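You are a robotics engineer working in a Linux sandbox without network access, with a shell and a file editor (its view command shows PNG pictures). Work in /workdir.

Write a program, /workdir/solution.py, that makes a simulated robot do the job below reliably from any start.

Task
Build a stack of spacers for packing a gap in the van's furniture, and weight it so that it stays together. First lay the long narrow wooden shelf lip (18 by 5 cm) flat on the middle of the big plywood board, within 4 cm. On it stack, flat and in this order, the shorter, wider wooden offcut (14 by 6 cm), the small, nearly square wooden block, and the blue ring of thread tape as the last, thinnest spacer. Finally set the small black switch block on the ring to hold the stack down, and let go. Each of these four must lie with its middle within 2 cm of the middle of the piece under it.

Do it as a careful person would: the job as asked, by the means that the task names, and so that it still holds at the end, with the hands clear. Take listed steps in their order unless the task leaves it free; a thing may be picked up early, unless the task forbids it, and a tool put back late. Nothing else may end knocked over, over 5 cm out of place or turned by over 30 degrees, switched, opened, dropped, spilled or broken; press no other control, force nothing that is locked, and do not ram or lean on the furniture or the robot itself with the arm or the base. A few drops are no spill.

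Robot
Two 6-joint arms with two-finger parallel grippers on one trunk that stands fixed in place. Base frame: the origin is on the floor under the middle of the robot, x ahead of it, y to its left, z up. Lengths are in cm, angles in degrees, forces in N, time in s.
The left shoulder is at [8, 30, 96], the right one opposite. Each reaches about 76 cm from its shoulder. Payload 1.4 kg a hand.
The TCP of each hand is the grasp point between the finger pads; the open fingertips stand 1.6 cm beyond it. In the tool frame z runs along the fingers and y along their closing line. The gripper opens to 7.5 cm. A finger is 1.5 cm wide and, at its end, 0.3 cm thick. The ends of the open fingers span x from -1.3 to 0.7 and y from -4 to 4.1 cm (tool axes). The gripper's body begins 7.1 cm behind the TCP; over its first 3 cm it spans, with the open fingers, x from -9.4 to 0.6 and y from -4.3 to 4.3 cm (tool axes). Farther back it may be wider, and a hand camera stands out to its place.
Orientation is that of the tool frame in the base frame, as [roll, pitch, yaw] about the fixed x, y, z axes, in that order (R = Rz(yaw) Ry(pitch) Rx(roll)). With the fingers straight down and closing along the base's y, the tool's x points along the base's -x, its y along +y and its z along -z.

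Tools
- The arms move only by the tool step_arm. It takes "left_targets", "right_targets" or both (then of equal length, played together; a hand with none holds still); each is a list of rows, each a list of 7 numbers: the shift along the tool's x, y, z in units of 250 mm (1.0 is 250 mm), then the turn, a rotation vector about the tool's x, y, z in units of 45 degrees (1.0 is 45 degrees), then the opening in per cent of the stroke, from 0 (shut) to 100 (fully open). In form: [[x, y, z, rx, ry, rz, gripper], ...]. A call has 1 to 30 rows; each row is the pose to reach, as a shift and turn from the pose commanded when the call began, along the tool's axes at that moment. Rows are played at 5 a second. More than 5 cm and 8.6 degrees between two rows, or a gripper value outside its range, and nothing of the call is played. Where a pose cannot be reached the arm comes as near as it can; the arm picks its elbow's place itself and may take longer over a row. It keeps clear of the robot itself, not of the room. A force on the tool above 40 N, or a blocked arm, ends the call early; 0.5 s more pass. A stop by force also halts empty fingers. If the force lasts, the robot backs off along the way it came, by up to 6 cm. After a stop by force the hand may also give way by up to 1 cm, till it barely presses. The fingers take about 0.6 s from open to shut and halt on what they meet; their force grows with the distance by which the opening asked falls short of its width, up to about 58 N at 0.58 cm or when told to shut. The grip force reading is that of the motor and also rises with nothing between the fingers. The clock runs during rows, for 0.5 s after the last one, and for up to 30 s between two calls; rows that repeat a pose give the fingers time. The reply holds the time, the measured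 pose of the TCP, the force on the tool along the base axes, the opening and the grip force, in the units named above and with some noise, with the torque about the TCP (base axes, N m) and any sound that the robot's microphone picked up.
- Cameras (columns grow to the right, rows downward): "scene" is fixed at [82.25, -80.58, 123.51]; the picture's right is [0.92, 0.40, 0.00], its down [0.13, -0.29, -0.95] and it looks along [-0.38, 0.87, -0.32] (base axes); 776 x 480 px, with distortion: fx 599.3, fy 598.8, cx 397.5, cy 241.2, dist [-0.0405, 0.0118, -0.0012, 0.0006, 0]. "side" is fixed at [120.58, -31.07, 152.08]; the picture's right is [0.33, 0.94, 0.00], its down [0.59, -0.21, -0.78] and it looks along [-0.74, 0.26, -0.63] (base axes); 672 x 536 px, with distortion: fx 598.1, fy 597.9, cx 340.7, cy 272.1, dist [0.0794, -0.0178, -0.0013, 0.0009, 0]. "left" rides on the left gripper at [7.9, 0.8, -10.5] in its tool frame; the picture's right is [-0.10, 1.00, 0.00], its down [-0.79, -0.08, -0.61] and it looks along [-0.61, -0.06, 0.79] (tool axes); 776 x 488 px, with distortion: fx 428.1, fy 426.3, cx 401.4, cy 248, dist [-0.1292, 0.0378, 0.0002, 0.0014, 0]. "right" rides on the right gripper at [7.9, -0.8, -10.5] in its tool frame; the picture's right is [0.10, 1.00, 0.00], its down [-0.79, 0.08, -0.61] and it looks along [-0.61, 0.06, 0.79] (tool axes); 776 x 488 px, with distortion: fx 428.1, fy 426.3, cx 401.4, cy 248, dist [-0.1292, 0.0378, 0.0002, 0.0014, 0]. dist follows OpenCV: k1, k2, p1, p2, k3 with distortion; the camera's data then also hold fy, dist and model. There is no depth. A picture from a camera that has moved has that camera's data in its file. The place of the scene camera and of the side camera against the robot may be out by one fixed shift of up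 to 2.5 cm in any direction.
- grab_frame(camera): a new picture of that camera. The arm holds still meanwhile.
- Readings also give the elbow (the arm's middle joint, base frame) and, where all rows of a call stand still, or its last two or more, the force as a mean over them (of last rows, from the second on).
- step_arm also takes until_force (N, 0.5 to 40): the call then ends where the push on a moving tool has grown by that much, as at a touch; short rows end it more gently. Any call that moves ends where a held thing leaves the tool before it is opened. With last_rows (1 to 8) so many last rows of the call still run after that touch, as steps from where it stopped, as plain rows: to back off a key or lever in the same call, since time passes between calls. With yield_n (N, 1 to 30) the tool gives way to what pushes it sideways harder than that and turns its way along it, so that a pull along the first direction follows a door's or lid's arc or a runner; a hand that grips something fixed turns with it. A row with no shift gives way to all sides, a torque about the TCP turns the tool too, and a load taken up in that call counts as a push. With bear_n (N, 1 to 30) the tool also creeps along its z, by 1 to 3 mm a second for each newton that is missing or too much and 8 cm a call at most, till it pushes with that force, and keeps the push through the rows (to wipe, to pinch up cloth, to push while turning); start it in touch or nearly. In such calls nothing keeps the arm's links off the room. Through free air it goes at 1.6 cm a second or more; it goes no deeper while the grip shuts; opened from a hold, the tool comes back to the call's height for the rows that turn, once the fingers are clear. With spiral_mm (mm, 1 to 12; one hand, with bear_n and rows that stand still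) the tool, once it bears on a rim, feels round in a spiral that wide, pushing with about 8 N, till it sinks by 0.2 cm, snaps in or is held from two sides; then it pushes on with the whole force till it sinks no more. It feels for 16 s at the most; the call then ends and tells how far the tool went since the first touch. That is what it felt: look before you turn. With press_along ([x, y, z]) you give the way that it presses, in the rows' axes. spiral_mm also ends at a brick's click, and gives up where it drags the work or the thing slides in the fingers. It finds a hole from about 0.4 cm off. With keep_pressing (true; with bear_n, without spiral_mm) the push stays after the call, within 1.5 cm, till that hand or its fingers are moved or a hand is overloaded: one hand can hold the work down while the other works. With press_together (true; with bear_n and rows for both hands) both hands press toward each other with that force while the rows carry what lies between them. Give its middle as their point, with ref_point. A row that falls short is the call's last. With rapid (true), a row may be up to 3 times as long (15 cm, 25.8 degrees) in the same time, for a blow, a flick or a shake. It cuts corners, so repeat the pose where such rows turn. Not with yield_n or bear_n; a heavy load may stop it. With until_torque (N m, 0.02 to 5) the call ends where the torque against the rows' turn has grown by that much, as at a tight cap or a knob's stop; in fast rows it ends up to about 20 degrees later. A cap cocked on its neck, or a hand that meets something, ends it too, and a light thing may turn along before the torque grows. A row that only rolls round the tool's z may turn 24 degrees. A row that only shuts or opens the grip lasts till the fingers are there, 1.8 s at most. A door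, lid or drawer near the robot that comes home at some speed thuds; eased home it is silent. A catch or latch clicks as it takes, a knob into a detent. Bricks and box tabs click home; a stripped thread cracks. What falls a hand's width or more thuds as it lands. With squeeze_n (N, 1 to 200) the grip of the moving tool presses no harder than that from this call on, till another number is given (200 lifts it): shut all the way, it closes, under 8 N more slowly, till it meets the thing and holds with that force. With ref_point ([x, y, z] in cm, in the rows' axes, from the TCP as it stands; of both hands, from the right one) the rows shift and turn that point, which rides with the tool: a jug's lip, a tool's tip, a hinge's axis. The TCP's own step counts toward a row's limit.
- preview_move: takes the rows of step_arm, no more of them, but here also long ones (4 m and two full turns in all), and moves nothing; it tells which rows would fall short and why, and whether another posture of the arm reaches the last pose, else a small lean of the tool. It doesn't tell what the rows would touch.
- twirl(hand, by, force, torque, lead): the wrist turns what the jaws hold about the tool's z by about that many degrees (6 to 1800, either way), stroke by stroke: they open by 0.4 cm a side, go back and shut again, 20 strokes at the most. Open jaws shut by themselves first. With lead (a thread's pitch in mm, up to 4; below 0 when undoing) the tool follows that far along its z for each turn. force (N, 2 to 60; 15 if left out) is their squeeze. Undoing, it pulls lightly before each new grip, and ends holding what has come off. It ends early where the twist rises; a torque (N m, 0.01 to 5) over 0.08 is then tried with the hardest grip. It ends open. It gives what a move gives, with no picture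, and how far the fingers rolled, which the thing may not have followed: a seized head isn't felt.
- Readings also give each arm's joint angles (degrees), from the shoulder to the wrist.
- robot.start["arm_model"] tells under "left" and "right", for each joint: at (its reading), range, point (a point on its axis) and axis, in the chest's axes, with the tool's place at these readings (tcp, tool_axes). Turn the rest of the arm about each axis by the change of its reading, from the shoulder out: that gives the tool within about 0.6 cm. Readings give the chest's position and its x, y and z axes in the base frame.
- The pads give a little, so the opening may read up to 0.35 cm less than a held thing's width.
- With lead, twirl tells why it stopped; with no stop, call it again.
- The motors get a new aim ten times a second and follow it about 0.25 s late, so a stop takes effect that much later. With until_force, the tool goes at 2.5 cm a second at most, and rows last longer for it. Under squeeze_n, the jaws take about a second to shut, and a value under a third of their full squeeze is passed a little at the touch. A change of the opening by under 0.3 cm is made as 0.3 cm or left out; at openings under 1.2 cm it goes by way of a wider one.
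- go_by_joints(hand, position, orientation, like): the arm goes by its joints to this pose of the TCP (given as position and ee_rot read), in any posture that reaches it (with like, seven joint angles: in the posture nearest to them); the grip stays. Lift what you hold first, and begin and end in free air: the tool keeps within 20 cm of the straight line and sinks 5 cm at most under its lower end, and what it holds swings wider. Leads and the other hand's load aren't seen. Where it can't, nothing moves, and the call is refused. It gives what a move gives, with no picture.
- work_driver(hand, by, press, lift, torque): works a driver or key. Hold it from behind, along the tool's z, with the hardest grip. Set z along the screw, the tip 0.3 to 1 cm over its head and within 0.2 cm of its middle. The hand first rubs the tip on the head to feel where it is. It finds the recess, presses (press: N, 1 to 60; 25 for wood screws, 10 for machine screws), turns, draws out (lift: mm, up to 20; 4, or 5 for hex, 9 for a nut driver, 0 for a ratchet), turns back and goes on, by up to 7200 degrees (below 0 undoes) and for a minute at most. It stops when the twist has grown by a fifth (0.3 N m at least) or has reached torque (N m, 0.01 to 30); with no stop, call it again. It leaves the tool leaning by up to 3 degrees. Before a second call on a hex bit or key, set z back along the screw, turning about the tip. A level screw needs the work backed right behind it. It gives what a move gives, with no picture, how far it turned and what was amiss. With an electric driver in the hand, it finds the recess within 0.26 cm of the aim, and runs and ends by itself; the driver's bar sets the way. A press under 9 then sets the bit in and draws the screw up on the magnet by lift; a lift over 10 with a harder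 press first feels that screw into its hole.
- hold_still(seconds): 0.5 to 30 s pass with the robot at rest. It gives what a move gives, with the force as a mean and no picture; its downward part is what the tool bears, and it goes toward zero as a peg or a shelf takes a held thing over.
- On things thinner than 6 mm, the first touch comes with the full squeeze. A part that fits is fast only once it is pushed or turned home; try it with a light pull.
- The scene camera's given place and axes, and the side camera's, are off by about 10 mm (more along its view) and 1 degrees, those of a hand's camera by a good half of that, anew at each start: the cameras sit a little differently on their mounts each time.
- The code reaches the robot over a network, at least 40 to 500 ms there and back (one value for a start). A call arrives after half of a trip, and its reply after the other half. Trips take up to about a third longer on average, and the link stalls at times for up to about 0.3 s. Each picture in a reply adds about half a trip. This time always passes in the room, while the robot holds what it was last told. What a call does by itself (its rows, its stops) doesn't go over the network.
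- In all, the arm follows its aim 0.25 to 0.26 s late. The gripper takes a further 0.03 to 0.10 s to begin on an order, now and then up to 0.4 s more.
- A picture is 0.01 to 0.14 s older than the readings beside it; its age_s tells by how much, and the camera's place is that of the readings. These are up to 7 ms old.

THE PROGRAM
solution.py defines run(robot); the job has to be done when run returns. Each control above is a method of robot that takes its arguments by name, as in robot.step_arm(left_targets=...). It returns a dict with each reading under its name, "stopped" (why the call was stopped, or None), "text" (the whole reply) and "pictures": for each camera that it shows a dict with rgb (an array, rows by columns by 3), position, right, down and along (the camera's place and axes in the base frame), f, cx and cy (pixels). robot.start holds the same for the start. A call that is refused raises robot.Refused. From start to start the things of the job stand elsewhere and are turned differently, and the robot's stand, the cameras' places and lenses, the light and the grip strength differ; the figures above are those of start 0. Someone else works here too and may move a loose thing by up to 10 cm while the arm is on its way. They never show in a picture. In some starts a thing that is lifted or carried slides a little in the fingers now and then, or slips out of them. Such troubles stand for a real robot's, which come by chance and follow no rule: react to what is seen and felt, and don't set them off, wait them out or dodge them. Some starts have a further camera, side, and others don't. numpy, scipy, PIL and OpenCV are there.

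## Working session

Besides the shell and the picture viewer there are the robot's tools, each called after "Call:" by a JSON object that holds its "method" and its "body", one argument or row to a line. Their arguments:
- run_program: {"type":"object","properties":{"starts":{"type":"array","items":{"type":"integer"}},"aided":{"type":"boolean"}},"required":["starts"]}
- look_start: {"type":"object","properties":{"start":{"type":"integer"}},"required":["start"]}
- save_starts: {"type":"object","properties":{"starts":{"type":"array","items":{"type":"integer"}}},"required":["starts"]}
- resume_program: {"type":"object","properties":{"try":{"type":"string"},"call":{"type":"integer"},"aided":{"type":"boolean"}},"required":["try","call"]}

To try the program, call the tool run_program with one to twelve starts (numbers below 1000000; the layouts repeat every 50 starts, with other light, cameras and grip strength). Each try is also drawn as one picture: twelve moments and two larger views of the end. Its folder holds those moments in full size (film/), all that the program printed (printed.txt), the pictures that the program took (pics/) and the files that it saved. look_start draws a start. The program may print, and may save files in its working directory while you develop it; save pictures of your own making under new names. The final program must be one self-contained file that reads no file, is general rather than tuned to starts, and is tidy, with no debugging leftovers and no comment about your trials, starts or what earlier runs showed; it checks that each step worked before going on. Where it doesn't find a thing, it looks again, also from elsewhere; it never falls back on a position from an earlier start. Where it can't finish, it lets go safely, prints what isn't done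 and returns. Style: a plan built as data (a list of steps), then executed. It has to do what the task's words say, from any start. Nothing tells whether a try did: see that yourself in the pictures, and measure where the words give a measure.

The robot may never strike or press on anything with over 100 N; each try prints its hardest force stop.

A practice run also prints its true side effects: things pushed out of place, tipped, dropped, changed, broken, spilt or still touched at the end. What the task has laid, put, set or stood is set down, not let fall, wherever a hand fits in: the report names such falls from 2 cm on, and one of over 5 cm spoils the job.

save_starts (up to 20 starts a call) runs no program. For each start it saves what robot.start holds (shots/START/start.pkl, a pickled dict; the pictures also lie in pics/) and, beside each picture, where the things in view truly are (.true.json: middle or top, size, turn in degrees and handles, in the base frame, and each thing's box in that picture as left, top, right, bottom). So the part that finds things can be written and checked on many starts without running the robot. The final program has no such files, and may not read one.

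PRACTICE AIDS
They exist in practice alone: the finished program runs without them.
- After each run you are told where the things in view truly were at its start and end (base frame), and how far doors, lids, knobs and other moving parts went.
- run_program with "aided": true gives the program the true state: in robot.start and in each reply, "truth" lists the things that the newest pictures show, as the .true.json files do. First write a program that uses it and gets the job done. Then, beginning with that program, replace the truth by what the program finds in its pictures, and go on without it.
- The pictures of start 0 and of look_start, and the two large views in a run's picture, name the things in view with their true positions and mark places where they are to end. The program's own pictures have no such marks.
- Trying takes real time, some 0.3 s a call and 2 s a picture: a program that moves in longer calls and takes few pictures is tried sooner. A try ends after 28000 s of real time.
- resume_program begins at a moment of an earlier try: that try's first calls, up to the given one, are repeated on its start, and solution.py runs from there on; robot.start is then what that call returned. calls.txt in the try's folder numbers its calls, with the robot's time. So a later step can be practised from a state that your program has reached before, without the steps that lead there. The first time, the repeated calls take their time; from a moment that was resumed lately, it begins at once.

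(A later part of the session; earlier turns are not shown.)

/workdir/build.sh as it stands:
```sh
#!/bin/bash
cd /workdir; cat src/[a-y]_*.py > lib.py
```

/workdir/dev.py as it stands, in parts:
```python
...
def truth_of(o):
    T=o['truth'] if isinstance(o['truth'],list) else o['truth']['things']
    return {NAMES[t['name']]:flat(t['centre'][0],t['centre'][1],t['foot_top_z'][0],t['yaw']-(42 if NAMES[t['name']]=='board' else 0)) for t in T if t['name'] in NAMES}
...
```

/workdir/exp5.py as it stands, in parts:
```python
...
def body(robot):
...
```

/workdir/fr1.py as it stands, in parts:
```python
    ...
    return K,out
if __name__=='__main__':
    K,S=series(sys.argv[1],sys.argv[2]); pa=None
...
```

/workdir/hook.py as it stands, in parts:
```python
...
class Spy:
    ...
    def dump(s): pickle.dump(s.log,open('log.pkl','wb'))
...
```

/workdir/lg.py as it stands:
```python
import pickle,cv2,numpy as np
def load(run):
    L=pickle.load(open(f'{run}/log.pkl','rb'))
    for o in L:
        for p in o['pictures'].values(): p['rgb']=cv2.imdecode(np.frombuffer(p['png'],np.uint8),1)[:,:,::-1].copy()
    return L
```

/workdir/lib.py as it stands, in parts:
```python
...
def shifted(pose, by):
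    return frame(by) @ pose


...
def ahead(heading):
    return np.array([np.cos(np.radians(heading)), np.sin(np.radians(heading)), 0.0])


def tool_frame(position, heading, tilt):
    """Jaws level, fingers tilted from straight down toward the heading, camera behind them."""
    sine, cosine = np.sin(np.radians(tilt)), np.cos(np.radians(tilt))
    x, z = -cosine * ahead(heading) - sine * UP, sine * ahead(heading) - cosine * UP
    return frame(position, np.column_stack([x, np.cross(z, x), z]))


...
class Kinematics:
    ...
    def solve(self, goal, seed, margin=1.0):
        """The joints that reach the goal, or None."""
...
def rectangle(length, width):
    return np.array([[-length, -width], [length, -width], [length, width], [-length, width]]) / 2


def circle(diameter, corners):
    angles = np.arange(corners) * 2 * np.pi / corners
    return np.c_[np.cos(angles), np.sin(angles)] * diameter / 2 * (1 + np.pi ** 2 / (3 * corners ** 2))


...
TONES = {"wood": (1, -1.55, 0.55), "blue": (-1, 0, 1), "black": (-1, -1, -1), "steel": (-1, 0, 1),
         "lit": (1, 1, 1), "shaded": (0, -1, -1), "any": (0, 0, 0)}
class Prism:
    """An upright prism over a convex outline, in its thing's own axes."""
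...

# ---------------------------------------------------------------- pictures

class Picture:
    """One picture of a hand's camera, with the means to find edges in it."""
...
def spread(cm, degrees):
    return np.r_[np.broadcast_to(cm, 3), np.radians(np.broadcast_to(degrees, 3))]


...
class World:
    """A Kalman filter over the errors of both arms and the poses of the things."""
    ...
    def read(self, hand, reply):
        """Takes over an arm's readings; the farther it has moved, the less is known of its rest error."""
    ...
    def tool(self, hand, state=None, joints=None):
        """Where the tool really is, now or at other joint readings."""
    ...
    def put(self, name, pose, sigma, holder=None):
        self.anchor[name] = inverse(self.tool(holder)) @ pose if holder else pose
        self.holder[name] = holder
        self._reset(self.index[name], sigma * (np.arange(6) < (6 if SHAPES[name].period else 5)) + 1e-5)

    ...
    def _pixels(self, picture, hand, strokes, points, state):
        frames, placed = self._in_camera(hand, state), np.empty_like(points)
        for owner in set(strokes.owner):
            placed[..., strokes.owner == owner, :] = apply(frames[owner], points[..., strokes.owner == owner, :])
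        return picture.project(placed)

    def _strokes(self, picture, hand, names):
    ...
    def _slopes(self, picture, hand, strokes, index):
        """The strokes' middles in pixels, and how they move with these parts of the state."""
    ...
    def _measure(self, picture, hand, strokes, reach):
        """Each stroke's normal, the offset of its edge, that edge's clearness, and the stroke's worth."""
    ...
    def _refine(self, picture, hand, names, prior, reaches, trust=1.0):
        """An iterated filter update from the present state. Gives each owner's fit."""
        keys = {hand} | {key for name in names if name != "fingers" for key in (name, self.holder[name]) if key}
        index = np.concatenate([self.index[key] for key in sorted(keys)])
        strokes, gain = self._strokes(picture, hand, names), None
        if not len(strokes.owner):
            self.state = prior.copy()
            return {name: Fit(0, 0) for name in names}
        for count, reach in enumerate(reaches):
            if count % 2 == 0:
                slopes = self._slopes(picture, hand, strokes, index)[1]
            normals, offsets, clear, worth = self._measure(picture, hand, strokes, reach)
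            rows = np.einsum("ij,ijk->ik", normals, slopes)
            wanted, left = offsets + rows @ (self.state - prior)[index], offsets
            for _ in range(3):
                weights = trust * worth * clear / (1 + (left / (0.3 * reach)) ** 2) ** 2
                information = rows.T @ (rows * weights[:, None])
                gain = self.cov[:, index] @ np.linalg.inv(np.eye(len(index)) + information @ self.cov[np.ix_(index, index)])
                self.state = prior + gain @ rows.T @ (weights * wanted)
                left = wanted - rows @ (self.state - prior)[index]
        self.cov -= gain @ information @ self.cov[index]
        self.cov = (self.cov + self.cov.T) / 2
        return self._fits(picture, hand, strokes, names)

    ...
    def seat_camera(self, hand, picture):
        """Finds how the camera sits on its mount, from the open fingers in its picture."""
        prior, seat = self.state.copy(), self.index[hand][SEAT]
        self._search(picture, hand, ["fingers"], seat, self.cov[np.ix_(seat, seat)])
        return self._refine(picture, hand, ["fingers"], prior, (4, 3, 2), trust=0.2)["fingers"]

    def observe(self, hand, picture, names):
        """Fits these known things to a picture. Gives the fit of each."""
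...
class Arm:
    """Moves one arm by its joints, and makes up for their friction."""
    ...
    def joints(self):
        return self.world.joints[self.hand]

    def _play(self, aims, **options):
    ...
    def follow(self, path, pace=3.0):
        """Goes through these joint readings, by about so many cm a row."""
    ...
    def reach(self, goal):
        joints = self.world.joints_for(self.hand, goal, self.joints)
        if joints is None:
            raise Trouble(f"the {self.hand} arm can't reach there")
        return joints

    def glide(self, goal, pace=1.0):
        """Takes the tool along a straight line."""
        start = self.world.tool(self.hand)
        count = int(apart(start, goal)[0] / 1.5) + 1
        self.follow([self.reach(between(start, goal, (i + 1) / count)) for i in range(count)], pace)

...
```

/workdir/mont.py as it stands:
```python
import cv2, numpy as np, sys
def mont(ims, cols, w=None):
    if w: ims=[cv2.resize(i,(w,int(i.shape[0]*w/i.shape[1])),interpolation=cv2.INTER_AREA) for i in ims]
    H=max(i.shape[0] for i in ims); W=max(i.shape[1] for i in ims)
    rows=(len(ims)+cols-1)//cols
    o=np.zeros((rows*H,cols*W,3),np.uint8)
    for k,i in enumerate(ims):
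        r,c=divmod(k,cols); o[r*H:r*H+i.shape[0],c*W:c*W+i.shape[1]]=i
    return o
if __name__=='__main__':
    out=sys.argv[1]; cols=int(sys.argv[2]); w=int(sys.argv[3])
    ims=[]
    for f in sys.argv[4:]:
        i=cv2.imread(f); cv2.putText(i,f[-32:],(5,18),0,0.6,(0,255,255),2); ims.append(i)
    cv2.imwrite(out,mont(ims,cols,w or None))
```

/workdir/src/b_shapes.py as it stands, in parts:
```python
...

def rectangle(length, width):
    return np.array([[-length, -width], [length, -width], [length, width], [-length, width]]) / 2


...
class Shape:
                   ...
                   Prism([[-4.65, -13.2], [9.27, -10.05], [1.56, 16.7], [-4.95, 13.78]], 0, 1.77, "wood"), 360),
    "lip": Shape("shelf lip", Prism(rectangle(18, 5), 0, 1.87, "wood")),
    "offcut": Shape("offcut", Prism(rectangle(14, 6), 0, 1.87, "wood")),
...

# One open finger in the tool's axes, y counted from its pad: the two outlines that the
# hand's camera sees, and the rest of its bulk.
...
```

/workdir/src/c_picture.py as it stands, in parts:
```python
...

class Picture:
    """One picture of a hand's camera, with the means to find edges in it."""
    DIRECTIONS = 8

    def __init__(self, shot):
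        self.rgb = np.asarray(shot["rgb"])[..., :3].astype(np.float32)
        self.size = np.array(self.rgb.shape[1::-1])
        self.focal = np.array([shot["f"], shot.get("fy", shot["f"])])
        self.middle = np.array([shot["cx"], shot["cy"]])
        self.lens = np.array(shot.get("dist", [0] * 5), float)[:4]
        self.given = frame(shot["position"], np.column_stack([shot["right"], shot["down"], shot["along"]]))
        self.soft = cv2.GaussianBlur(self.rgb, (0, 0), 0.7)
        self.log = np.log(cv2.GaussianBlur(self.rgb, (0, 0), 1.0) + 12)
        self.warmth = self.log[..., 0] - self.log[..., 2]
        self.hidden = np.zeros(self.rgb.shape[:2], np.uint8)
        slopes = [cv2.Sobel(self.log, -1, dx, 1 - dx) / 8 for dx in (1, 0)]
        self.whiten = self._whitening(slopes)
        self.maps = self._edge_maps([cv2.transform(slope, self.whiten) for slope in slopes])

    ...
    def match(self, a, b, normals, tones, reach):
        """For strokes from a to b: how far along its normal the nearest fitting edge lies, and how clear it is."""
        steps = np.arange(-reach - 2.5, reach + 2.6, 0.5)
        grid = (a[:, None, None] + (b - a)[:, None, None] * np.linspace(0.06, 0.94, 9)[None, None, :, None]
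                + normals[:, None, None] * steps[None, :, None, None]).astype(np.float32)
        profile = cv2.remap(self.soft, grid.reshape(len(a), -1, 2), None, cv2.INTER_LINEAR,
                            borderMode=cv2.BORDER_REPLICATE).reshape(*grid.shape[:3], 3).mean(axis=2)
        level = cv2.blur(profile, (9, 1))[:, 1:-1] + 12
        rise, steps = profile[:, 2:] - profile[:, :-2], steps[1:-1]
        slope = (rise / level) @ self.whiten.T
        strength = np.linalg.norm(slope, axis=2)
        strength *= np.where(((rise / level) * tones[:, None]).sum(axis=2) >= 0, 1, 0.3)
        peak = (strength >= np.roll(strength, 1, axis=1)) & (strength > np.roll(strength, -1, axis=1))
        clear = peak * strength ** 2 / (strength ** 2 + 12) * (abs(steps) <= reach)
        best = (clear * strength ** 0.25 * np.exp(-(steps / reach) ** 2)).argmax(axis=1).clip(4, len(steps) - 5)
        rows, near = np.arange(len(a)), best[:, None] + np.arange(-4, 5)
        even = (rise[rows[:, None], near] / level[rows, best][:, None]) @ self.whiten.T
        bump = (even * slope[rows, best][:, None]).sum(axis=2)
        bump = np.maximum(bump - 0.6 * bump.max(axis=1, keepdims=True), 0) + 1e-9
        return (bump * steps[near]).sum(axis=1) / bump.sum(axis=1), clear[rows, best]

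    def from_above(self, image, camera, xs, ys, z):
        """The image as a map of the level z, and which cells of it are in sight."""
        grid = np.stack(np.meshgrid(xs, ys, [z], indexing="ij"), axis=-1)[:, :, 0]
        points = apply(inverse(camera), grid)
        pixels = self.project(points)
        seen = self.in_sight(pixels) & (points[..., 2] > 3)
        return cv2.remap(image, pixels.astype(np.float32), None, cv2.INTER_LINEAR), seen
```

Call:
{"method": "run_program", "body": {
  "starts": [22],
  "aided": true
}}

```text
start 22: the program ran to its end; ended at 225 s after 188 calls; force stops 0; side effects: none; picture: runs/007_start22/film.png
truly, at the start (base frame, cm): shelf lip middle [53.9, 22.2, 90.9], turned 27.0 degrees; plywood offcut middle [60.7, -6.8, 90.9], turned 42.0 degrees; bamboo offcut middle [51.7, -35.4, 90.9], turned 180.0 degrees; mounting block middle [48.0, -17.0, 90.9], turned 90.0 degrees; thread tape middle [48.0, -5.0, 90.8], turned 90.0 degrees; switch block middle [48.0, 7.0, 91.5], turned 90.0 degrees; first pronged nut middle [48.0, -17.0, 92.5], slid to 0.0 (shut 0.0, open 0.8); relays drawer middle [63.5, -14.3, 74.8], slid to 0.0 (shut 0.0, open 36.8); strip fuse middle [72.0, 32.0, 90.6], turned -93.0 degrees; wire connector middle [72.0, -17.0, 90.8], turned -60.0 degrees; main bench second door middle [46.9, 34.2, 48.4], turned to 0.0 degrees (shut 0.0, open 105.0)
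truly, at the end (base frame, cm): shelf lip middle [53.9, 22.2, 90.9], turned 27.0 degrees; plywood offcut middle [62.2, -6.5, 90.9], turned 46.0 degrees; bamboo offcut middle [51.7, -35.4, 90.9], turned 180.0 degrees; mounting block middle [53.3, -13.6, 90.9], turned 51.0 degrees; thread tape middle [53.6, -14.6, 93.4], turned 83.0 degrees; switch block middle [47.8, 7.2, 91.5], turned 94.0 degrees; first pronged nut middle [53.3, -13.6, 92.5], slid to 0.0 (shut 0.0, open 0.8); insulating tape middle [72.0, 4.0, 90.9], turned -90.0 degrees; test battery middle [74.0, -5.0, 92.7], turned -93.0 degrees; wire connector middle [72.3, -17.0, 90.8], turned -64.0 degrees; relays drawer middle [63.5, -14.3, 74.8], slid to 0.0 (shut 0.0, open 36.8); test battery middle [81.5, -5.0, 92.7], turned -91.0 degrees; test probe middle [76.5, 12.5, 90.5], turned -180.0 degrees; wire connector middle [75.0, -21.0, 90.8], turned -100.0 degrees; test probe middle [76.5, 19.5, 90.5], turned 180.0 degrees; cable lug middle [83.6, -21.6, 91.1], turned -86.0 degrees
truly, parts that move: first pronged nut slides from 0 (shut) to 8 (open) mm: 0 at the start, 0 to 0 on the way, 0 at the end; relays drawer slides from 0 (shut) to 368 (open) mm: 0 at the start, 0 to 0 on the way, 0 at the end; main bench second door turns from 0 (shut) to 105 (open) degrees: 0 at the start, 0 to 0 on the way, 0 at the end; boxes drawer slides from 0 (shut) to 368 (open) mm: 0 at the start, 0 to 0 on the way, 0 at the end
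took block [ 0.13  0.15  0.15  0.01 -0.33 -0.05] 0.0 [('mounti', [53.0, -14.8, 90.9], 0)] [ 47.75 -17.12  91.65] 0.7
LAID block [ 48.75 -18.12  90.  ] [('mounti', [53.0, -14.8, 90.9], 0)] -> [('mounti', [52.7, -13.3, 90.9], 0), ('thread', [48.0, -5.0, 90.8], 0)]
took ring [ 0.04  0.05  0.11  0.02 -0.22 -0.09] 5.29 [('thread', [47.8, -5.1, 94.4], 1)] [47.72 -5.13 93.69] 0.8
LAID ring [ 53.01 -13.2   92.85] [('thread', [53.0, -13.3, 93.7], 0)] -> [('thread', [53.3, -13.2, 93.5], 19)]
took ring [-0.13 -0.   -0.01 -0.04  0.12  0.02] 5.32 [('thread', [53.3, -13.4, 97.2], 19)] [ 53.38 -13.37  95.61] 0.3
LAID ring [ 52.51 -12.75  92.85] [('thread', [52.4, -12.7, 94.4], 19)] -> [('thread', [48.0, -9.4, 90.8], 0)]
took switch [-0.06  0.03  0.    0.13 -0.16 -0.07] 5.51 [('switch', [47.7, 6.9, 98.0], 1)] [47.77  6.7  96.48] 1.1
LAID switch [ 52.51 -12.75  94.35] [('switch', [52.4, -12.7, 95.8], 0)] -> [('thread', [48.0, -9.4, 90.8], 0), ('switch', [52.4, -12.7, 94.3], 0)]
took switch [-0.09  0.06  0.06 -0.06  0.13  0.  ] 5.48 [('switch', [52.0, -12.8, 95.2], 1)] [ 52.09 -12.81  93.7 ] 2.3
LAID switch [ 52.41 -12.4   94.35] [('switch', [52.3, -12.4, 95.9], 1)] -> [('thread', [48.0, -9.4, 90.8], 0), ('switch', [52.2, -11.6, 94.2], 19)]
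took switch [ 0.01  0.02  0.04  0.04 -0.02 -0.07] 6.1 [('switch', [52.0, -11.7, 95.5], 20)] [ 52.04 -11.72  93.06] 1.2
LAID switch [48.  7. 90.] [('switch', [48.0, 7.2, 92.6], 19)] -> [('thread', [48.0, -9.4, 90.8], 0), ('switch', [47.8, 7.2, 91.5], 0)]
took ring [-0.13 -0.12 -0.17 -0.26  0.32  0.06] 5.32 [('thread', [48.1, -9.5, 92.6], 1)] [48.1  -9.46 91.78] 0.8
LAID ring [ 53.31 -14.    92.85] [('thread', [53.5, -14.2, 93.6], 0)] -> [('thread', [53.6, -14.6, 93.4], 17)]
```

```bash
cd /workdir && python mont.py v/a.png 3 640 runs/007_start22/o{04,05,06,11,12,13,14,16,18}.jpg
```

```text
(no output)
```

View /workdir/v/a.png

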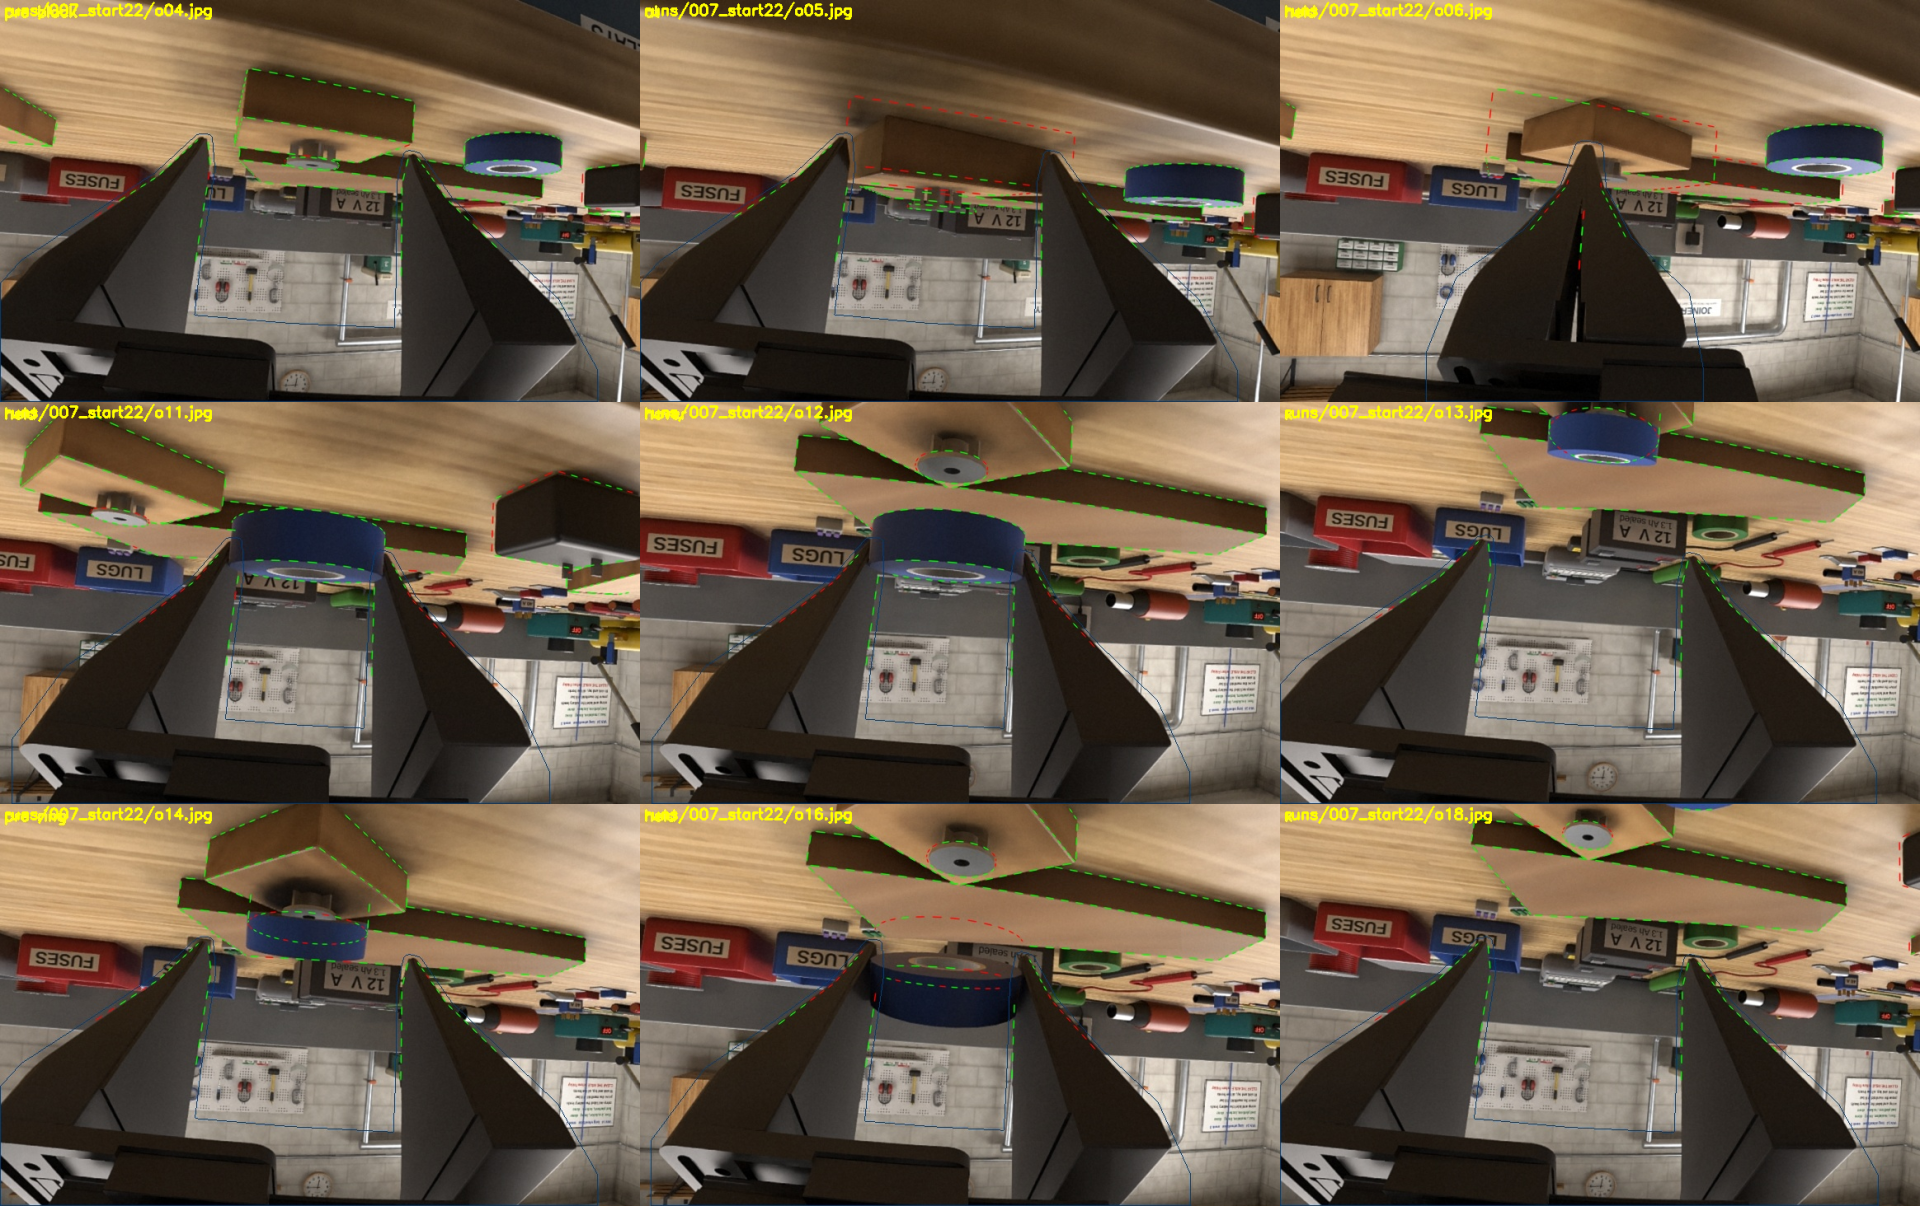

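```bash
cd /workdir && cat > dim1.py <<'EOF'
from dev import *
import lib
def rounded(l,wd,r,n=3):
    P=[]
    for k,(sx,sy) in enumerate(((1,1),(-1,1),(-1,-1),(1,-1))):
        for a in np.linspace(0,np.pi/2,n+1)+k*np.pi/2: P.append([sx*(l/2-r)+r*np.cos(a),sy*(wd/2-r)+r*np.sin(a)])
    return np.array(P)
P0=dict(rd=5.4,rh=1.5,rl=0,fd=2.35,fh=2.85,ft=.15,bl=7,bw=6,bh=1.85,sl=5.5,sw=4,sh=2.95,s0=.03,sr=.4,ll=18,lw=5,lh=1.87,ol=14,ow=6,oh=1.87,Bh=1.78)
def setp(p):
    S=lib.SHAPES
    S['ring'].body=Prism(circle(p['rd'],32),p['rl'],p['rh'],'blue')
    S['block'].body=Prism(rectangle(p['bl'],p['bw']),0,p['bh'],'wood'); S['block'].fittings=[Prism(circle(p['fd'],16),p['fh']-p['ft'],p['fh'],'steel')]
    S['switch'].body=Prism(rounded(p['sl'],p['sw'],p['sr'],2),p['s0'],p['sh'],'black')
    S['lip'].body=Prism(rectangle(p['ll'],p['lw']),0,p['lh'],'wood'); S['offcut'].body=Prism(rectangle(p['ol'],p['ow']),0,p['oh'],'wood')
    S['board'].body=Prism(S['board'].body.outline,0,p['Bh'],'wood')
keys=list(P0)
def system(w,pic,h,names,p):
    setp(p); st=w._strokes(pic,h,names)
    if not len(st.owner): return None
    idx=np.concatenate([w.index[h]]+[w.index[n] for n in names]); px,sl=w._slopes(pic,h,st,idx); n,off,cl,wo=w._measure(pic,h,st,2.5)
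    A=np.einsum('ij,ijk->ik',n,sl); B=np.zeros((len(off),len(keys)))
    for j,k in enumerate(keys):
        q=dict(p); q[k]+=1e-5; setp(q); s2=w._strokes(pic,h,names)
        if len(s2.owner)==len(st.owner): B[:,j]=((w._pixels(pic,h,s2,(s2.a+s2.b)/2,w.state)-px)*n).sum(1)/1e-5
    setp(p); W=wo*cl/(1+(off/1.2)**2)**2
    B=np.c_[B,np.array([(st.tone==np.array(TONES[t])).all(1) for t in ('wood','shaded','black','blue','lit')]).T]
    Hs=A.T@(A*W[:,None])+np.linalg.inv(w.cov[np.ix_(idx,idx)]+1e-10*np.eye(len(idx))); X=A.T@(B*W[:,None])
    return B.T@(B*W[:,None])-X.T@np.linalg.solve(Hs,X), B.T@(W*off)
if __name__=='__main__':
  p=dict(P0); H=0; g=0
  for run in sys.argv[1:]:
    L=load(run); w=World(L[0]); TT=truth_of(L[0]); seen=set(); setp(p)
    for i,o in enumerate(L):
        if o['tag'] not in('top','low','work'): continue
        h=list(o['pictures'])[0]; pic=Picture(o['pictures'][h]); w.read(h,o); TT.update(truth_of(o))
        for n,T in TT.items(): w.put(n,T,spread([.03,.03,.005],[.02,.02,.3]))
        if h not in seen: w.seat_camera(h,pic); seen.add(h)
        cov=w.cov.copy(); w.observe(h,pic,list(TT)); c2=w.cov; w.cov=cov; r=system(w,pic,h,list(TT),p); w.cov=c2
        if r: H=H+r[0]; g=g+r[1]
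  for nb in (0,5):
    n=len(keys)+nb; C=np.linalg.inv(H[:n,:n]+np.eye(n)/.5**2); x=C@g[:n]
    print(' '.join(f'{k}={P0[k]+x[j]:.3f}({C[j,j]**.5:.2f})' for j,k in enumerate(keys)),x[len(keys):])
EOF
export OMP_NUM_THREADS=1; (python dim1.py runs/005_start{0,27,6,2} > v/o1.txt & python dim1.py runs/005_start{11,16,7,21} > v/o2.txt; wait); cat v/o1.txt v/o2.txt
```

```text
rd=5.370(0.01) rh=1.469(0.01) rl=-0.012(0.01) fd=2.357(0.02) fh=2.842(0.01) ft=0.126(0.02) bl=6.980(0.01) bw=5.972(0.01) bh=1.840(0.01) sl=5.416(0.02) sw=3.928(0.02) sh=2.895(0.01) s0=0.012(0.02) sr=0.303(0.04) ll=17.983(0.02) lw=4.962(0.01) lh=1.857(0.01) ol=13.960(0.02) ow=5.977(0.01) oh=1.859(0.01) Bh=1.749(0.00) []
rd=5.389(0.01) rh=1.527(0.01) rl=0.035(0.01) fd=2.376(0.02) fh=2.895(0.01) ft=0.136(0.02) bl=6.997(0.01) bw=5.990(0.01) bh=1.869(0.01) sl=5.473(0.03) sw=4.002(0.03) sh=2.975(0.01) s0=0.042(0.02) sr=0.327(0.04) ll=18.018(0.02) lw=4.980(0.01) lh=1.886(0.01) ol=13.990(0.02) ow=5.989(0.01) oh=1.887(0.01) Bh=1.782(0.01) [-0.29  0.69  0.63  0.18  0.28]
rd=5.374(0.01) rh=1.469(0.01) rl=-0.015(0.01) fd=2.349(0.02) fh=2.841(0.01) ft=0.132(0.02) bl=6.977(0.01) bw=5.973(0.01) bh=1.840(0.01) sl=5.445(0.03) sw=3.957(0.02) sh=2.888(0.01) s0=0.011(0.02) sr=0.353(0.04) ll=17.983(0.02) lw=4.974(0.01) lh=1.848(0.01) ol=13.975(0.02) ow=5.980(0.01) oh=1.852(0.01) Bh=1.747(0.00) []
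rd=5.394(0.01) rh=1.525(0.01) rl=0.029(0.01) fd=2.371(0.02) fh=2.891(0.01) ft=0.144(0.02) bl=6.996(0.01) bw=5.990(0.01) bh=1.867(0.01) sl=5.485(0.03) sw=4.004(0.03) sh=2.962(0.01) s0=0.039(0.02) sr=0.351(0.04) ll=18.037(0.02) lw=4.990(0.01) lh=1.872(0.01) ol=14.001(0.02) ow=5.996(0.01) oh=1.876(0.01) Bh=1.776(0.01) [-0.27  0.67  0.54  0.2   0.32]
```

```bash
cd /workdir && python - <<'EOF'
s=open('src/c_picture.py').read()
old=s[s.index("        even = (rise"):s.index("    def from_above")]
new='''        light = (profile / 255) ** GAMMA
        even = (light[:, 2:] - light[:, :-2])[rows[:, None], near] / (level[rows, best][:, None] / 255) ** GAMMA
        bump = ((even @ self.whiten.T) * (even[:, 4:5] @ self.whiten.T)).sum(axis=2)
        bump = np.maximum(bump - 0.5 * bump.max(axis=1, keepdims=True), 0) + 1e-9
        return (bump * steps[near]).sum(axis=1) / bump.sum(axis=1), clear[rows, best]

'''
s=s.replace(old,new).replace("        self.soft = cv2.GaussianBlur(self.rgb, (0, 0), 0.7)","        self.soft = cv2.GaussianBlur(self.rgb ** GAMMA, (0, 0), 0.7) ** (1 / GAMMA)")
s=s.replace("class Picture:","GAMMA = 2.2\n\n\nclass Picture:")
open('src/c_picture.py','w').write(s)
EOF
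./build.sh; sed -i "s/^P0=.*/P0=dict(rd=5.4,rh=1.5,rl=0,fd=2.38,fh=2.87,ft=.14,bl=7,bw=6,bh=1.86,sl=5.5,sw=4,sh=2.95,s0=.03,sr=.35,ll=18,lw=5,lh=1.87,ol=14,ow=6,oh=1.87,Bh=1.78)/" dim1.py
export OMP_NUM_THREADS=1; (python dim1.py runs/005_start{0,27,6,2} > v/o1.txt & python dim1.py runs/005_start{11,16,7,21} > v/o2.txt; wait); cat v/o1.txt v/o2.txt
```

```text
rd=5.389(0.01) rh=1.477(0.01) rl=-0.037(0.01) fd=2.354(0.02) fh=2.837(0.01) ft=0.080(0.02) bl=6.973(0.01) bw=5.965(0.01) bh=1.849(0.01) sl=5.441(0.02) sw=3.956(0.02) sh=2.898(0.01) s0=0.045(0.02) sr=0.291(0.04) ll=18.001(0.02) lw=4.947(0.01) lh=1.884(0.01) ol=13.974(0.02) ow=5.966(0.01) oh=1.885(0.01) Bh=1.768(0.00) []
rd=5.405(0.01) rh=1.496(0.01) rl=-0.028(0.01) fd=2.370(0.02) fh=2.853(0.01) ft=0.090(0.02) bl=6.984(0.01) bw=5.976(0.01) bh=1.852(0.01) sl=5.488(0.03) sw=4.012(0.03) sh=2.931(0.01) s0=0.039(0.02) sr=0.316(0.04) ll=18.022(0.02) lw=4.964(0.01) lh=1.881(0.01) ol=13.992(0.02) ow=5.979(0.01) oh=1.882(0.01) Bh=1.768(0.01) [-0.05  0.17  0.44  0.15  0.21]
rd=5.397(0.01) rh=1.474(0.01) rl=-0.042(0.01) fd=2.353(0.02) fh=2.833(0.01) ft=0.068(0.02) bl=6.973(0.01) bw=5.970(0.01) bh=1.847(0.01) sl=5.462(0.03) sw=3.982(0.02) sh=2.887(0.01) s0=0.026(0.01) sr=0.335(0.04) ll=18.002(0.02) lw=4.967(0.01) lh=1.879(0.01) ol=13.984(0.02) ow=5.969(0.01) oh=1.876(0.01) Bh=1.769(0.00) []
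rd=5.415(0.01) rh=1.489(0.01) rl=-0.039(0.01) fd=2.371(0.02) fh=2.845(0.01) ft=0.080(0.02) bl=6.984(0.01) bw=5.979(0.01) bh=1.844(0.01) sl=5.498(0.03) sw=4.025(0.03) sh=2.914(0.01) s0=0.019(0.02) sr=0.349(0.04) ll=18.021(0.02) lw=4.983(0.01) lh=1.871(0.01) ol=13.997(0.02) ow=5.982(0.01) oh=1.868(0.01) Bh=1.762(0.01) [-0.03  0.1   0.38  0.17  0.23]
```

```bash
cd /workdir && python - <<'EOF'
s=open('src/b_shapes.py').read()
s=s.replace('''def rectangle(length, width):
    return np.array([[-length, -width], [length, -width], [length, width], [-length, width]]) / 2
''','''def rectangle(length, width, rounding=0.0):
    signs = np.array([[1, 1], [-1, 1], [-1, -1], [1, -1]])
    return np.array([sign * ([length / 2 - rounding, width / 2 - rounding]) + rounding * ahead(90 * i + angle)[:2]
                     for i, sign in enumerate(signs) for angle in ((0, 45, 90) if rounding else (0,))])
''')
old=s[s.index('    "lip": Shape'):s.index('# One open finger')]
new='''    "lip": Shape("shelf lip", Prism(rectangle(18, 4.97), 0, 1.87, "wood")),
    "offcut": Shape("offcut", Prism(rectangle(14, 5.97), 0, 1.87, "wood")),
    "block": Shape("small block", Prism(rectangle(6.98, 5.97), 0, 1.85, "wood"),
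                   fittings=[Prism(circle(2.36, 16), 2.73, 2.84, "steel")]),
    "ring": Shape("tape ring", Prism(circle(5.39, 32), 0, 1.49, "blue"), 0),
    "switch": Shape("switch block", Prism(rectangle(5.46, 3.98, 0.33), 0.03, 2.9, "black")),
}

'''
s=s.replace(old,new); open('src/b_shapes.py','w').write(s)
EOF
./build.sh; cat > exp6.py <<'EOF'

def run(robot):
    robot=Spy(robot); w=World(robot.start); h='right'; a=Arm(robot,w,h)
    a.glide(shifted(w.tool(h),[0,0,8]),3); a.follow([a.reach(tool_frame([30,-36,106],-12,30))]); a.follow([a.reach(tool_frame([56,-10,108],22,55))])
    q0=a.joints.copy(); d=np.array([.05,.12,.12,.12,.08,.08]); base=a.aim.copy()
    for k in list(range(0,22))+list(range(20,-8,-1)):
        a._play([base+k*d]); print(k,(a.aim-q0),(a.joints-q0))
    robot.hold_still(seconds=3); a._play([a.aim]); print('held',a.joints-q0)
    # pulses
    for amp in (.6,.8,1.,1.2,1.4,-.6,-.8,-1,-1.2,-1.4,-1.6,1.6):
        q=a.joints.copy(); a._play([q]*2); q1=a.joints.copy(); a._play([q+amp*np.array([.35,1.2,1,1,.55,.45]),q]); print('pulse',amp,q1-q,a.joints-q1)
    robot.dump()
EOF
cat lib.py hook.py exp6.py > solution.py; python -c "import solution"
```

```text
(no output)
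```

Call:
{"method": "run_program", "body": {
  "starts": [22,7],
  "aided": true
}}

```text
start 22: the program ran to its end; ended at 76 s after 79 calls; force stops 0; side effects: none; picture: runs/008_start22/film.png
truly, at the start (base frame, cm): shelf lip middle [53.9, 22.2, 90.9], turned 27.0 degrees; plywood offcut middle [60.7, -6.8, 90.9], turned 42.0 degrees; bamboo offcut middle [51.7, -35.4, 90.9], turned 180.0 degrees; mounting block middle [48.0, -17.0, 90.9], turned 90.0 degrees; thread tape middle [48.0, -5.0, 90.8], turned 90.0 degrees; switch block middle [48.0, 7.0, 91.5], turned 90.0 degrees; first pronged nut middle [48.0, -17.0, 92.5], slid to 0.0 (shut 0.0, open 0.8); relays drawer middle [63.5, -14.3, 74.8], slid to 0.0 (shut 0.0, open 36.8); strip fuse middle [72.0, 32.0, 90.6], turned -93.0 degrees; wire connector middle [72.0, -17.0, 90.8], turned -60.0 degrees; main bench second door middle [46.9, 34.2, 48.4], turned to 0.0 degrees (shut 0.0, open 105.0)
truly, at the end (base frame, cm): shelf lip middle [53.9, 22.2, 90.9], turned 27.0 degrees; plywood offcut middle [60.7, -6.8, 90.9], turned 42.0 degrees; bamboo offcut middle [51.7, -35.4, 90.9], turned 180.0 degrees; mounting block middle [48.0, -17.0, 90.9], turned 90.0 degrees; thread tape middle [48.0, -5.0, 90.8], turned 90.0 degrees; switch block middle [48.0, 7.0, 91.5], turned 90.0 degrees; first pronged nut middle [48.0, -17.0, 92.5], slid to 0.0 (shut 0.0, open 0.8); test battery middle [74.0, -5.0, 92.7], turned -93.0 degrees; wire connector middle [72.0, -17.0, 90.8], turned -60.0 degrees; insulating tape middle [72.0, 4.0, 90.9], turned -90.0 degrees; wire connector middle [75.0, -21.0, 90.8], turned -100.0 degrees; test battery middle [81.5, -5.0, 92.7], turned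 -91.0 degrees; relays drawer middle [63.5, -14.3, 74.8], slid to 0.0 (shut 0.0, open 36.8); cable lug middle [83.6, -21.6, 91.1], turned -86.0 degrees; test probe middle [76.5, 12.5, 90.5], turned -180.0 degrees; cable lug middle [87.4, -21.6, 91.1], turned -91.0 degrees
truly, parts that move: first pronged nut slides from 0 (shut) to 8 (open) mm: 0 at the start, 0 to 0 on the way, 0 at the end; relays drawer slides from 0 (shut) to 368 (open) mm: 0 at the start, 0 to 0 on the way, 0 at the end; main bench second door turns from 0 (shut) to 105 (open) degrees: 0 at the start, 0 to 0 on the way, 0 at the end
2.58 1.26 1.35 1.04 1.04]
11 [0.65 1.95 0.91 1.02 0.79 0.7 ] [0.74 2.61 0.78 1.51 0.8  0.9 ]
10 [0.6  1.83 0.79 0.9  0.71 0.62] [0.69 2.65 0.7  1.35 0.81 0.74]
9 [0.55 1.71 0.67 0.78 0.63 0.54] [0.61 2.54 0.18 1.37 0.64 0.74]
8 [0.5  1.59 0.55 0.66 0.55 0.46] [0.57 2.52 0.21 1.27 0.68 0.77]
7 [0.45 1.47 0.43 0.54 0.47 0.38] [ 0.59  2.57 -0.01  1.24  0.75  0.65]
6 [0.4  1.35 0.31 0.42 0.39 0.3 ] [0.43 2.47 0.   0.83 0.29 0.36]
5 [0.35 1.23 0.19 0.3  0.31 0.22] [0.41 2.46 0.01 0.73 0.28 0.35]
4 [0.3  1.11 0.07 0.18 0.23 0.14] [ 0.42  2.3  -0.05  0.55  0.29  0.34]
3 [ 0.25  0.99 -0.05  0.06  0.15  0.06] [ 0.38  2.15 -0.19  0.54  0.35  0.38]
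2 [ 0.2   0.87 -0.17 -0.06  0.07 -0.02] [ 0.34  1.76 -0.1   0.14  0.32  0.34]
1 [ 0.15  0.75 -0.29 -0.18 -0.01 -0.1 ] [ 0.32  1.67 -0.03  0.06  0.23 -0.03]
0 [ 0.1   0.63 -0.41 -0.3  -0.09 -0.18] [ 0.24  1.45 -0.12 -0.23  0.06 -0.09]
-1 [ 0.05  0.51 -0.53 -0.42 -0.17 -0.26] [ 0.11  1.42 -1.18  0.06  0.02 -0.05]
-2 [-0.    0.39 -0.65 -0.54 -0.25 -0.34] [ 0.06  1.26 -0.96 -0.3  -0.01 -0.08]
-3 [-0.05  0.27 -0.77 -0.66 -0.33 -0.42] [-0.02  1.28 -1.03 -0.25 -0.45 -0.24]
-4 [-0.1   0.15 -0.89 -0.78 -0.41 -0.5 ] [ 0.    1.11 -0.9  -0.41 -0.22 -0.23]
-5 [-0.15  0.03 -1.01 -0.9  -0.49 -0.58] [-0.03  0.87 -1.11 -0.76 -0.35 -0.25]
-6 [-0.2  -0.09 -1.13 -1.02 -0.57 -0.66] [-0.03  0.85 -1.02 -0.84 -0.35 -0.25]
-7 [-0.25 -0.21 -1.25 -1.14 -0.65 -0.74] [-0.09  0.68 -1.02 -1.05 -0.5  -0.61]
held [-0.09  0.73 -1.21 -0.92 -0.5  -0.61]
pulse 0.6 [ 0.04  0.02 -0.01 -0.01  0.03  0.02] [ 0.08  0.18 -0.1   0.52  0.07  0.04]
pulse 0.8 [ 0.12  0.05 -0.18 -0.07  0.02  0.01] [-0.17  0.36 -0.12  0.26 -0.09  0.07]
pulse 1.0 [-0.08  0.09 -0.26  0.08 -0.07 -0.05] [0.13 0.4  0.29 0.31 0.27 0.19]
pulse 1.2 [ 0.02  0.01  0.05 -0.26  0.1   0.07] [ 0.    0.38 -0.26  0.78 -0.1   0.  ]
pulse 1.4 [ 0.02 -0.07 -0.45  0.33  0.02  0.01] [-0.06  0.61  0.8  -0.32 -0.15  0.27]
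pulse -0.6 [ 0.08  0.06  0.44 -0.31  0.06  0.05] [-0.05 -0.1   0.28 -0.77 -0.04 -0.04]
pulse -0.8 [ 0.01  0.09 -0.1   0.11  0.01  0.01] [-0.14 -0.12  0.75 -0.73 -0.13 -0.02]
pulse -1 [-0.02 -0.05  0.7  -0.35 -0.02 -0.01] [-0.16 -0.35  0.49 -0.84 -0.23 -0.1 ]
pulse -1.2 [-0.07  0.13 -0.11  0.09 -0.06 -0.04] [-0.05 -0.09  0.13 -0.63 -0.03 -0.03]
pulse -1.4 [ 0.   -0.05  0.1  -0.14  0.1   0.  ] [-0.19  0.08 -0.64  0.36 -0.37 -0.05]
pulse -1.6 [ 0.02 -0.06  0.09 -0.13  0.12  0.01] [ 0.04 -0.02 -1.18  0.   -0.05 -0.04]
pulse 1.6 [-0.1   0.25 -1.19  0.64 -0.16 -0.11] [0.2  0.69 0.79 0.32 0.33 0.23]

start 7: the program ran to its end; ended at 75 s after 79 calls; force stops 0; side effects: none; picture: runs/008_start7/film.png
truly, at the start (base frame, cm): shelf lip middle [64.3, 31.8, 90.9], turned 76.0 degrees; plywood offcut middle [65.7, -1.8, 90.9], turned 42.0 degrees; bamboo offcut middle [62.7, -28.6, 90.9], turned 180.0 degrees; mounting block middle [53.0, -12.0, 90.9], turned 90.0 degrees; thread tape middle [53.0, 0.0, 90.8], turned 90.0 degrees; switch block middle [53.0, 12.0, 91.5], turned 90.0 degrees; first pronged nut middle [53.0, -12.0, 92.5], slid to 0.0 (shut 0.0, open 0.8); strip fuse middle [77.0, 37.0, 90.6], turned -93.0 degrees; relays drawer middle [68.5, -9.3, 74.8], slid to 0.0 (shut 0.0, open 36.8); wire connector middle [77.0, -12.0, 90.8], turned -60.0 degrees; pliers drawer middle [68.8, -57.8, 76.5], slid to 0.0 (shut 0.0, open 36.8); strip fuse middle [81.0, 37.0, 90.6], turned -93.0 degrees; insulating tape middle [77.0, 9.0, 90.9], turned -90.0 degrees; wire connector middle [80.0, -16.0, 90.8], turned -100.0 degrees; main bench second door middle [51.9, 39.2, 48.4], turned to 0.0 degrees (shut 0.0, open 105.0); test probe middle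 [81.5, 24.5, 90.5], turned 180.0 degrees
truly, at the end (base frame, cm): shelf lip middle [64.3, 31.8, 90.9], turned 76.0 degrees; plywood offcut middle [65.7, -1.8, 90.9], turned 42.0 degrees; bamboo offcut middle [62.7, -28.6, 90.9], turned 180.0 degrees; mounting block middle [53.0, -12.0, 90.9], turned 90.0 degrees; thread tape middle [53.0, 0.0, 90.8], turned 90.0 degrees; switch block middle [53.0, 12.0, 91.5], turned 90.0 degrees; first pronged nut middle [53.0, -12.0, 92.5], slid to 0.0 (shut 0.0, open 0.8); wire connector middle [77.0, -12.0, 90.8], turned -60.0 degrees; test battery middle [79.0, 0.0, 92.7], turned -93.0 degrees; wire connector middle [80.0, -16.0, 90.8], turned -100.0 degrees; insulating tape middle [77.0, 9.0, 90.9], turned -90.0 degrees; test battery middle [86.5, 0.0, 92.7], turned -91.0 degrees; relays drawer middle [68.5, -9.3, 74.8], slid to 0.0 (shut 0.0, open 36.8); cable lug middle [88.6, -16.6, 91.1], turned -86.0 degrees; strip fuse middle [77.0, 37.0, 90.6], turned -93.0 degrees; cable lug middle [92.4, -16.6, 91.1], turned -91.0 degrees
truly, parts that move: first pronged nut slides from 0 (shut) to 8 (open) mm: 0 at the start, 0 to 0 on the way, 0 at the end; relays drawer slides from 0 (shut) to 368 (open) mm: 0 at the start, 0 to 0 on the way, 0 at the end; pliers drawer slides from 0 (shut) to 368 (open) mm: 0 at the start, 0 to 0 on the way, 0 at the end; main bench second door turns from 0 (shut) to 105 (open) degrees: 0 at the start, 0 to 0 on the way, 0 at the end
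[0.99 2.56 0.89 1.14 1.36 1.46]
11 [0.82 2.   0.61 0.94 1.19 1.03] [0.93 2.64 0.54 1.31 1.32 1.43]
10 [0.77 1.88 0.49 0.82 1.11 0.95] [0.89 2.48 0.5  0.61 1.28 1.43]
9 [0.72 1.76 0.37 0.7  1.03 0.87] [0.93 2.57 0.41 0.82 1.31 1.46]
8 [0.67 1.64 0.25 0.58 0.95 0.79] [0.87 2.31 0.5  0.39 1.07 1.16]
7 [0.62 1.52 0.13 0.46 0.87 0.71] [0.87 2.31 0.15 0.73 1.06 1.16]
6 [0.57 1.4  0.01 0.34 0.79 0.63] [0.86 2.26 0.05 0.48 1.07 1.15]
5 [ 0.52  1.28 -0.11  0.22  0.71  0.55] [0.77 2.22 0.15 0.33 0.7  0.78]
4 [ 0.47  1.16 -0.23  0.1   0.63  0.47] [ 0.74  2.23 -0.5   0.67  0.78  0.76]
3 [ 0.42  1.04 -0.35 -0.02  0.55  0.39] [ 0.68  2.03 -0.3   0.36  0.74  0.72]
2 [ 0.37  0.92 -0.47 -0.14  0.47  0.31] [ 0.63  1.93 -0.54  0.31  0.59  0.74]
1 [ 0.32  0.8  -0.59 -0.26  0.39  0.23] [ 0.65  1.94 -0.73  0.28  0.62  0.68]
0 [ 0.27  0.68 -0.71 -0.38  0.31  0.15] [ 0.61  1.81 -0.88  0.16  0.61  0.6 ]
-1 [ 0.22  0.56 -0.83 -0.5   0.23  0.07] [ 0.53  1.42 -0.69 -0.24  0.52  0.65]
-2 [ 0.17  0.44 -0.95 -0.62  0.15 -0.01] [ 0.34  1.36 -0.93 -0.03  0.26  0.26]
-3 [ 0.12  0.32 -1.07 -0.74  0.07 -0.09] [ 0.19  1.19 -0.94 -0.35 -0.06  0.17]
-4 [ 0.07  0.2  -1.19 -0.86 -0.01 -0.17] [ 0.23  1.14 -1.17 -0.37  0.08  0.19]
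-5 [ 0.02  0.08 -1.31 -0.98 -0.09 -0.25] [ 0.2   0.52 -0.85 -1.37  0.05  0.16]
-6 [-0.03 -0.04 -1.43 -1.1  -0.17 -0.33] [ 0.17  0.58 -1.29 -1.09  0.03  0.15]
-7 [-0.08 -0.16 -1.55 -1.22 -0.25 -0.41] [ 0.15  0.55 -1.27 -1.28 -0.05 -0.3 ]
held [ 0.14  0.6  -1.45 -1.14 -0.07 -0.31]
pulse 0.6 [ 0.05 -0.03  0.11 -0.08  0.02  0.08] [0.01 0.08 0.   0.12 0.01 0.  ]
pulse 0.8 [ 0.01 -0.05  0.   -0.05  0.01  0.01] [0.13 0.15 0.2  0.25 0.08 0.18]
pulse 1.0 [ 0.02  0.01 -0.02  0.01  0.12  0.01] [-0.02  0.39  0.15  0.15 -0.01 -0.01]
pulse 1.2 [-0.04  0.03 -0.08 -0.14  0.05  0.03] [-0.06  0.55  0.21 -0.16 -0.07  0.02]
pulse 1.4 [-0.03  0.02  0.06 -0.08  0.06  0.04] [0.14 0.75 0.08 0.27 0.01 0.08]
pulse -0.6 [-0.06 -0.03  0.1  -0.38  0.05 -0.04] [-0.02  0.07 -0.16  0.3  -0.3  -0.07]
pulse -0.8 [ 0.    0.   -0.03  0.02  0.    0.  ] [ 0.05 -0.09 -0.17 -0.14 -0.02 -0.09]
pulse -1 [-0.02  0.01 -0.02  0.01 -0.01 -0.01] [ 0.07 -0.08 -0.06 -0.15 -0.14  0.04]
pulse -1.2 [0.02 0.09 0.06 0.05 0.1  0.07] [-0.03 -0.34  0.13 -0.69 -0.4  -0.07]
pulse -1.4 [-0.01 -0.01  0.04 -0.03 -0.01 -0.01] [-0.08 -0.26 -0.08 -0.46 -0.15 -0.1 ]
pulse -1.6 [-0.05  0.07  0.08  0.15 -0.15 -0.03] [-0.07 -0.39 -0.06 -0.75 -0.16 -0.04]
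pulse 1.6 [-0.04  0.    0.23 -0.23 -0.03 -0.02] [ 0.06  0.7   0.38  0.52 -0.07  0.08]
```

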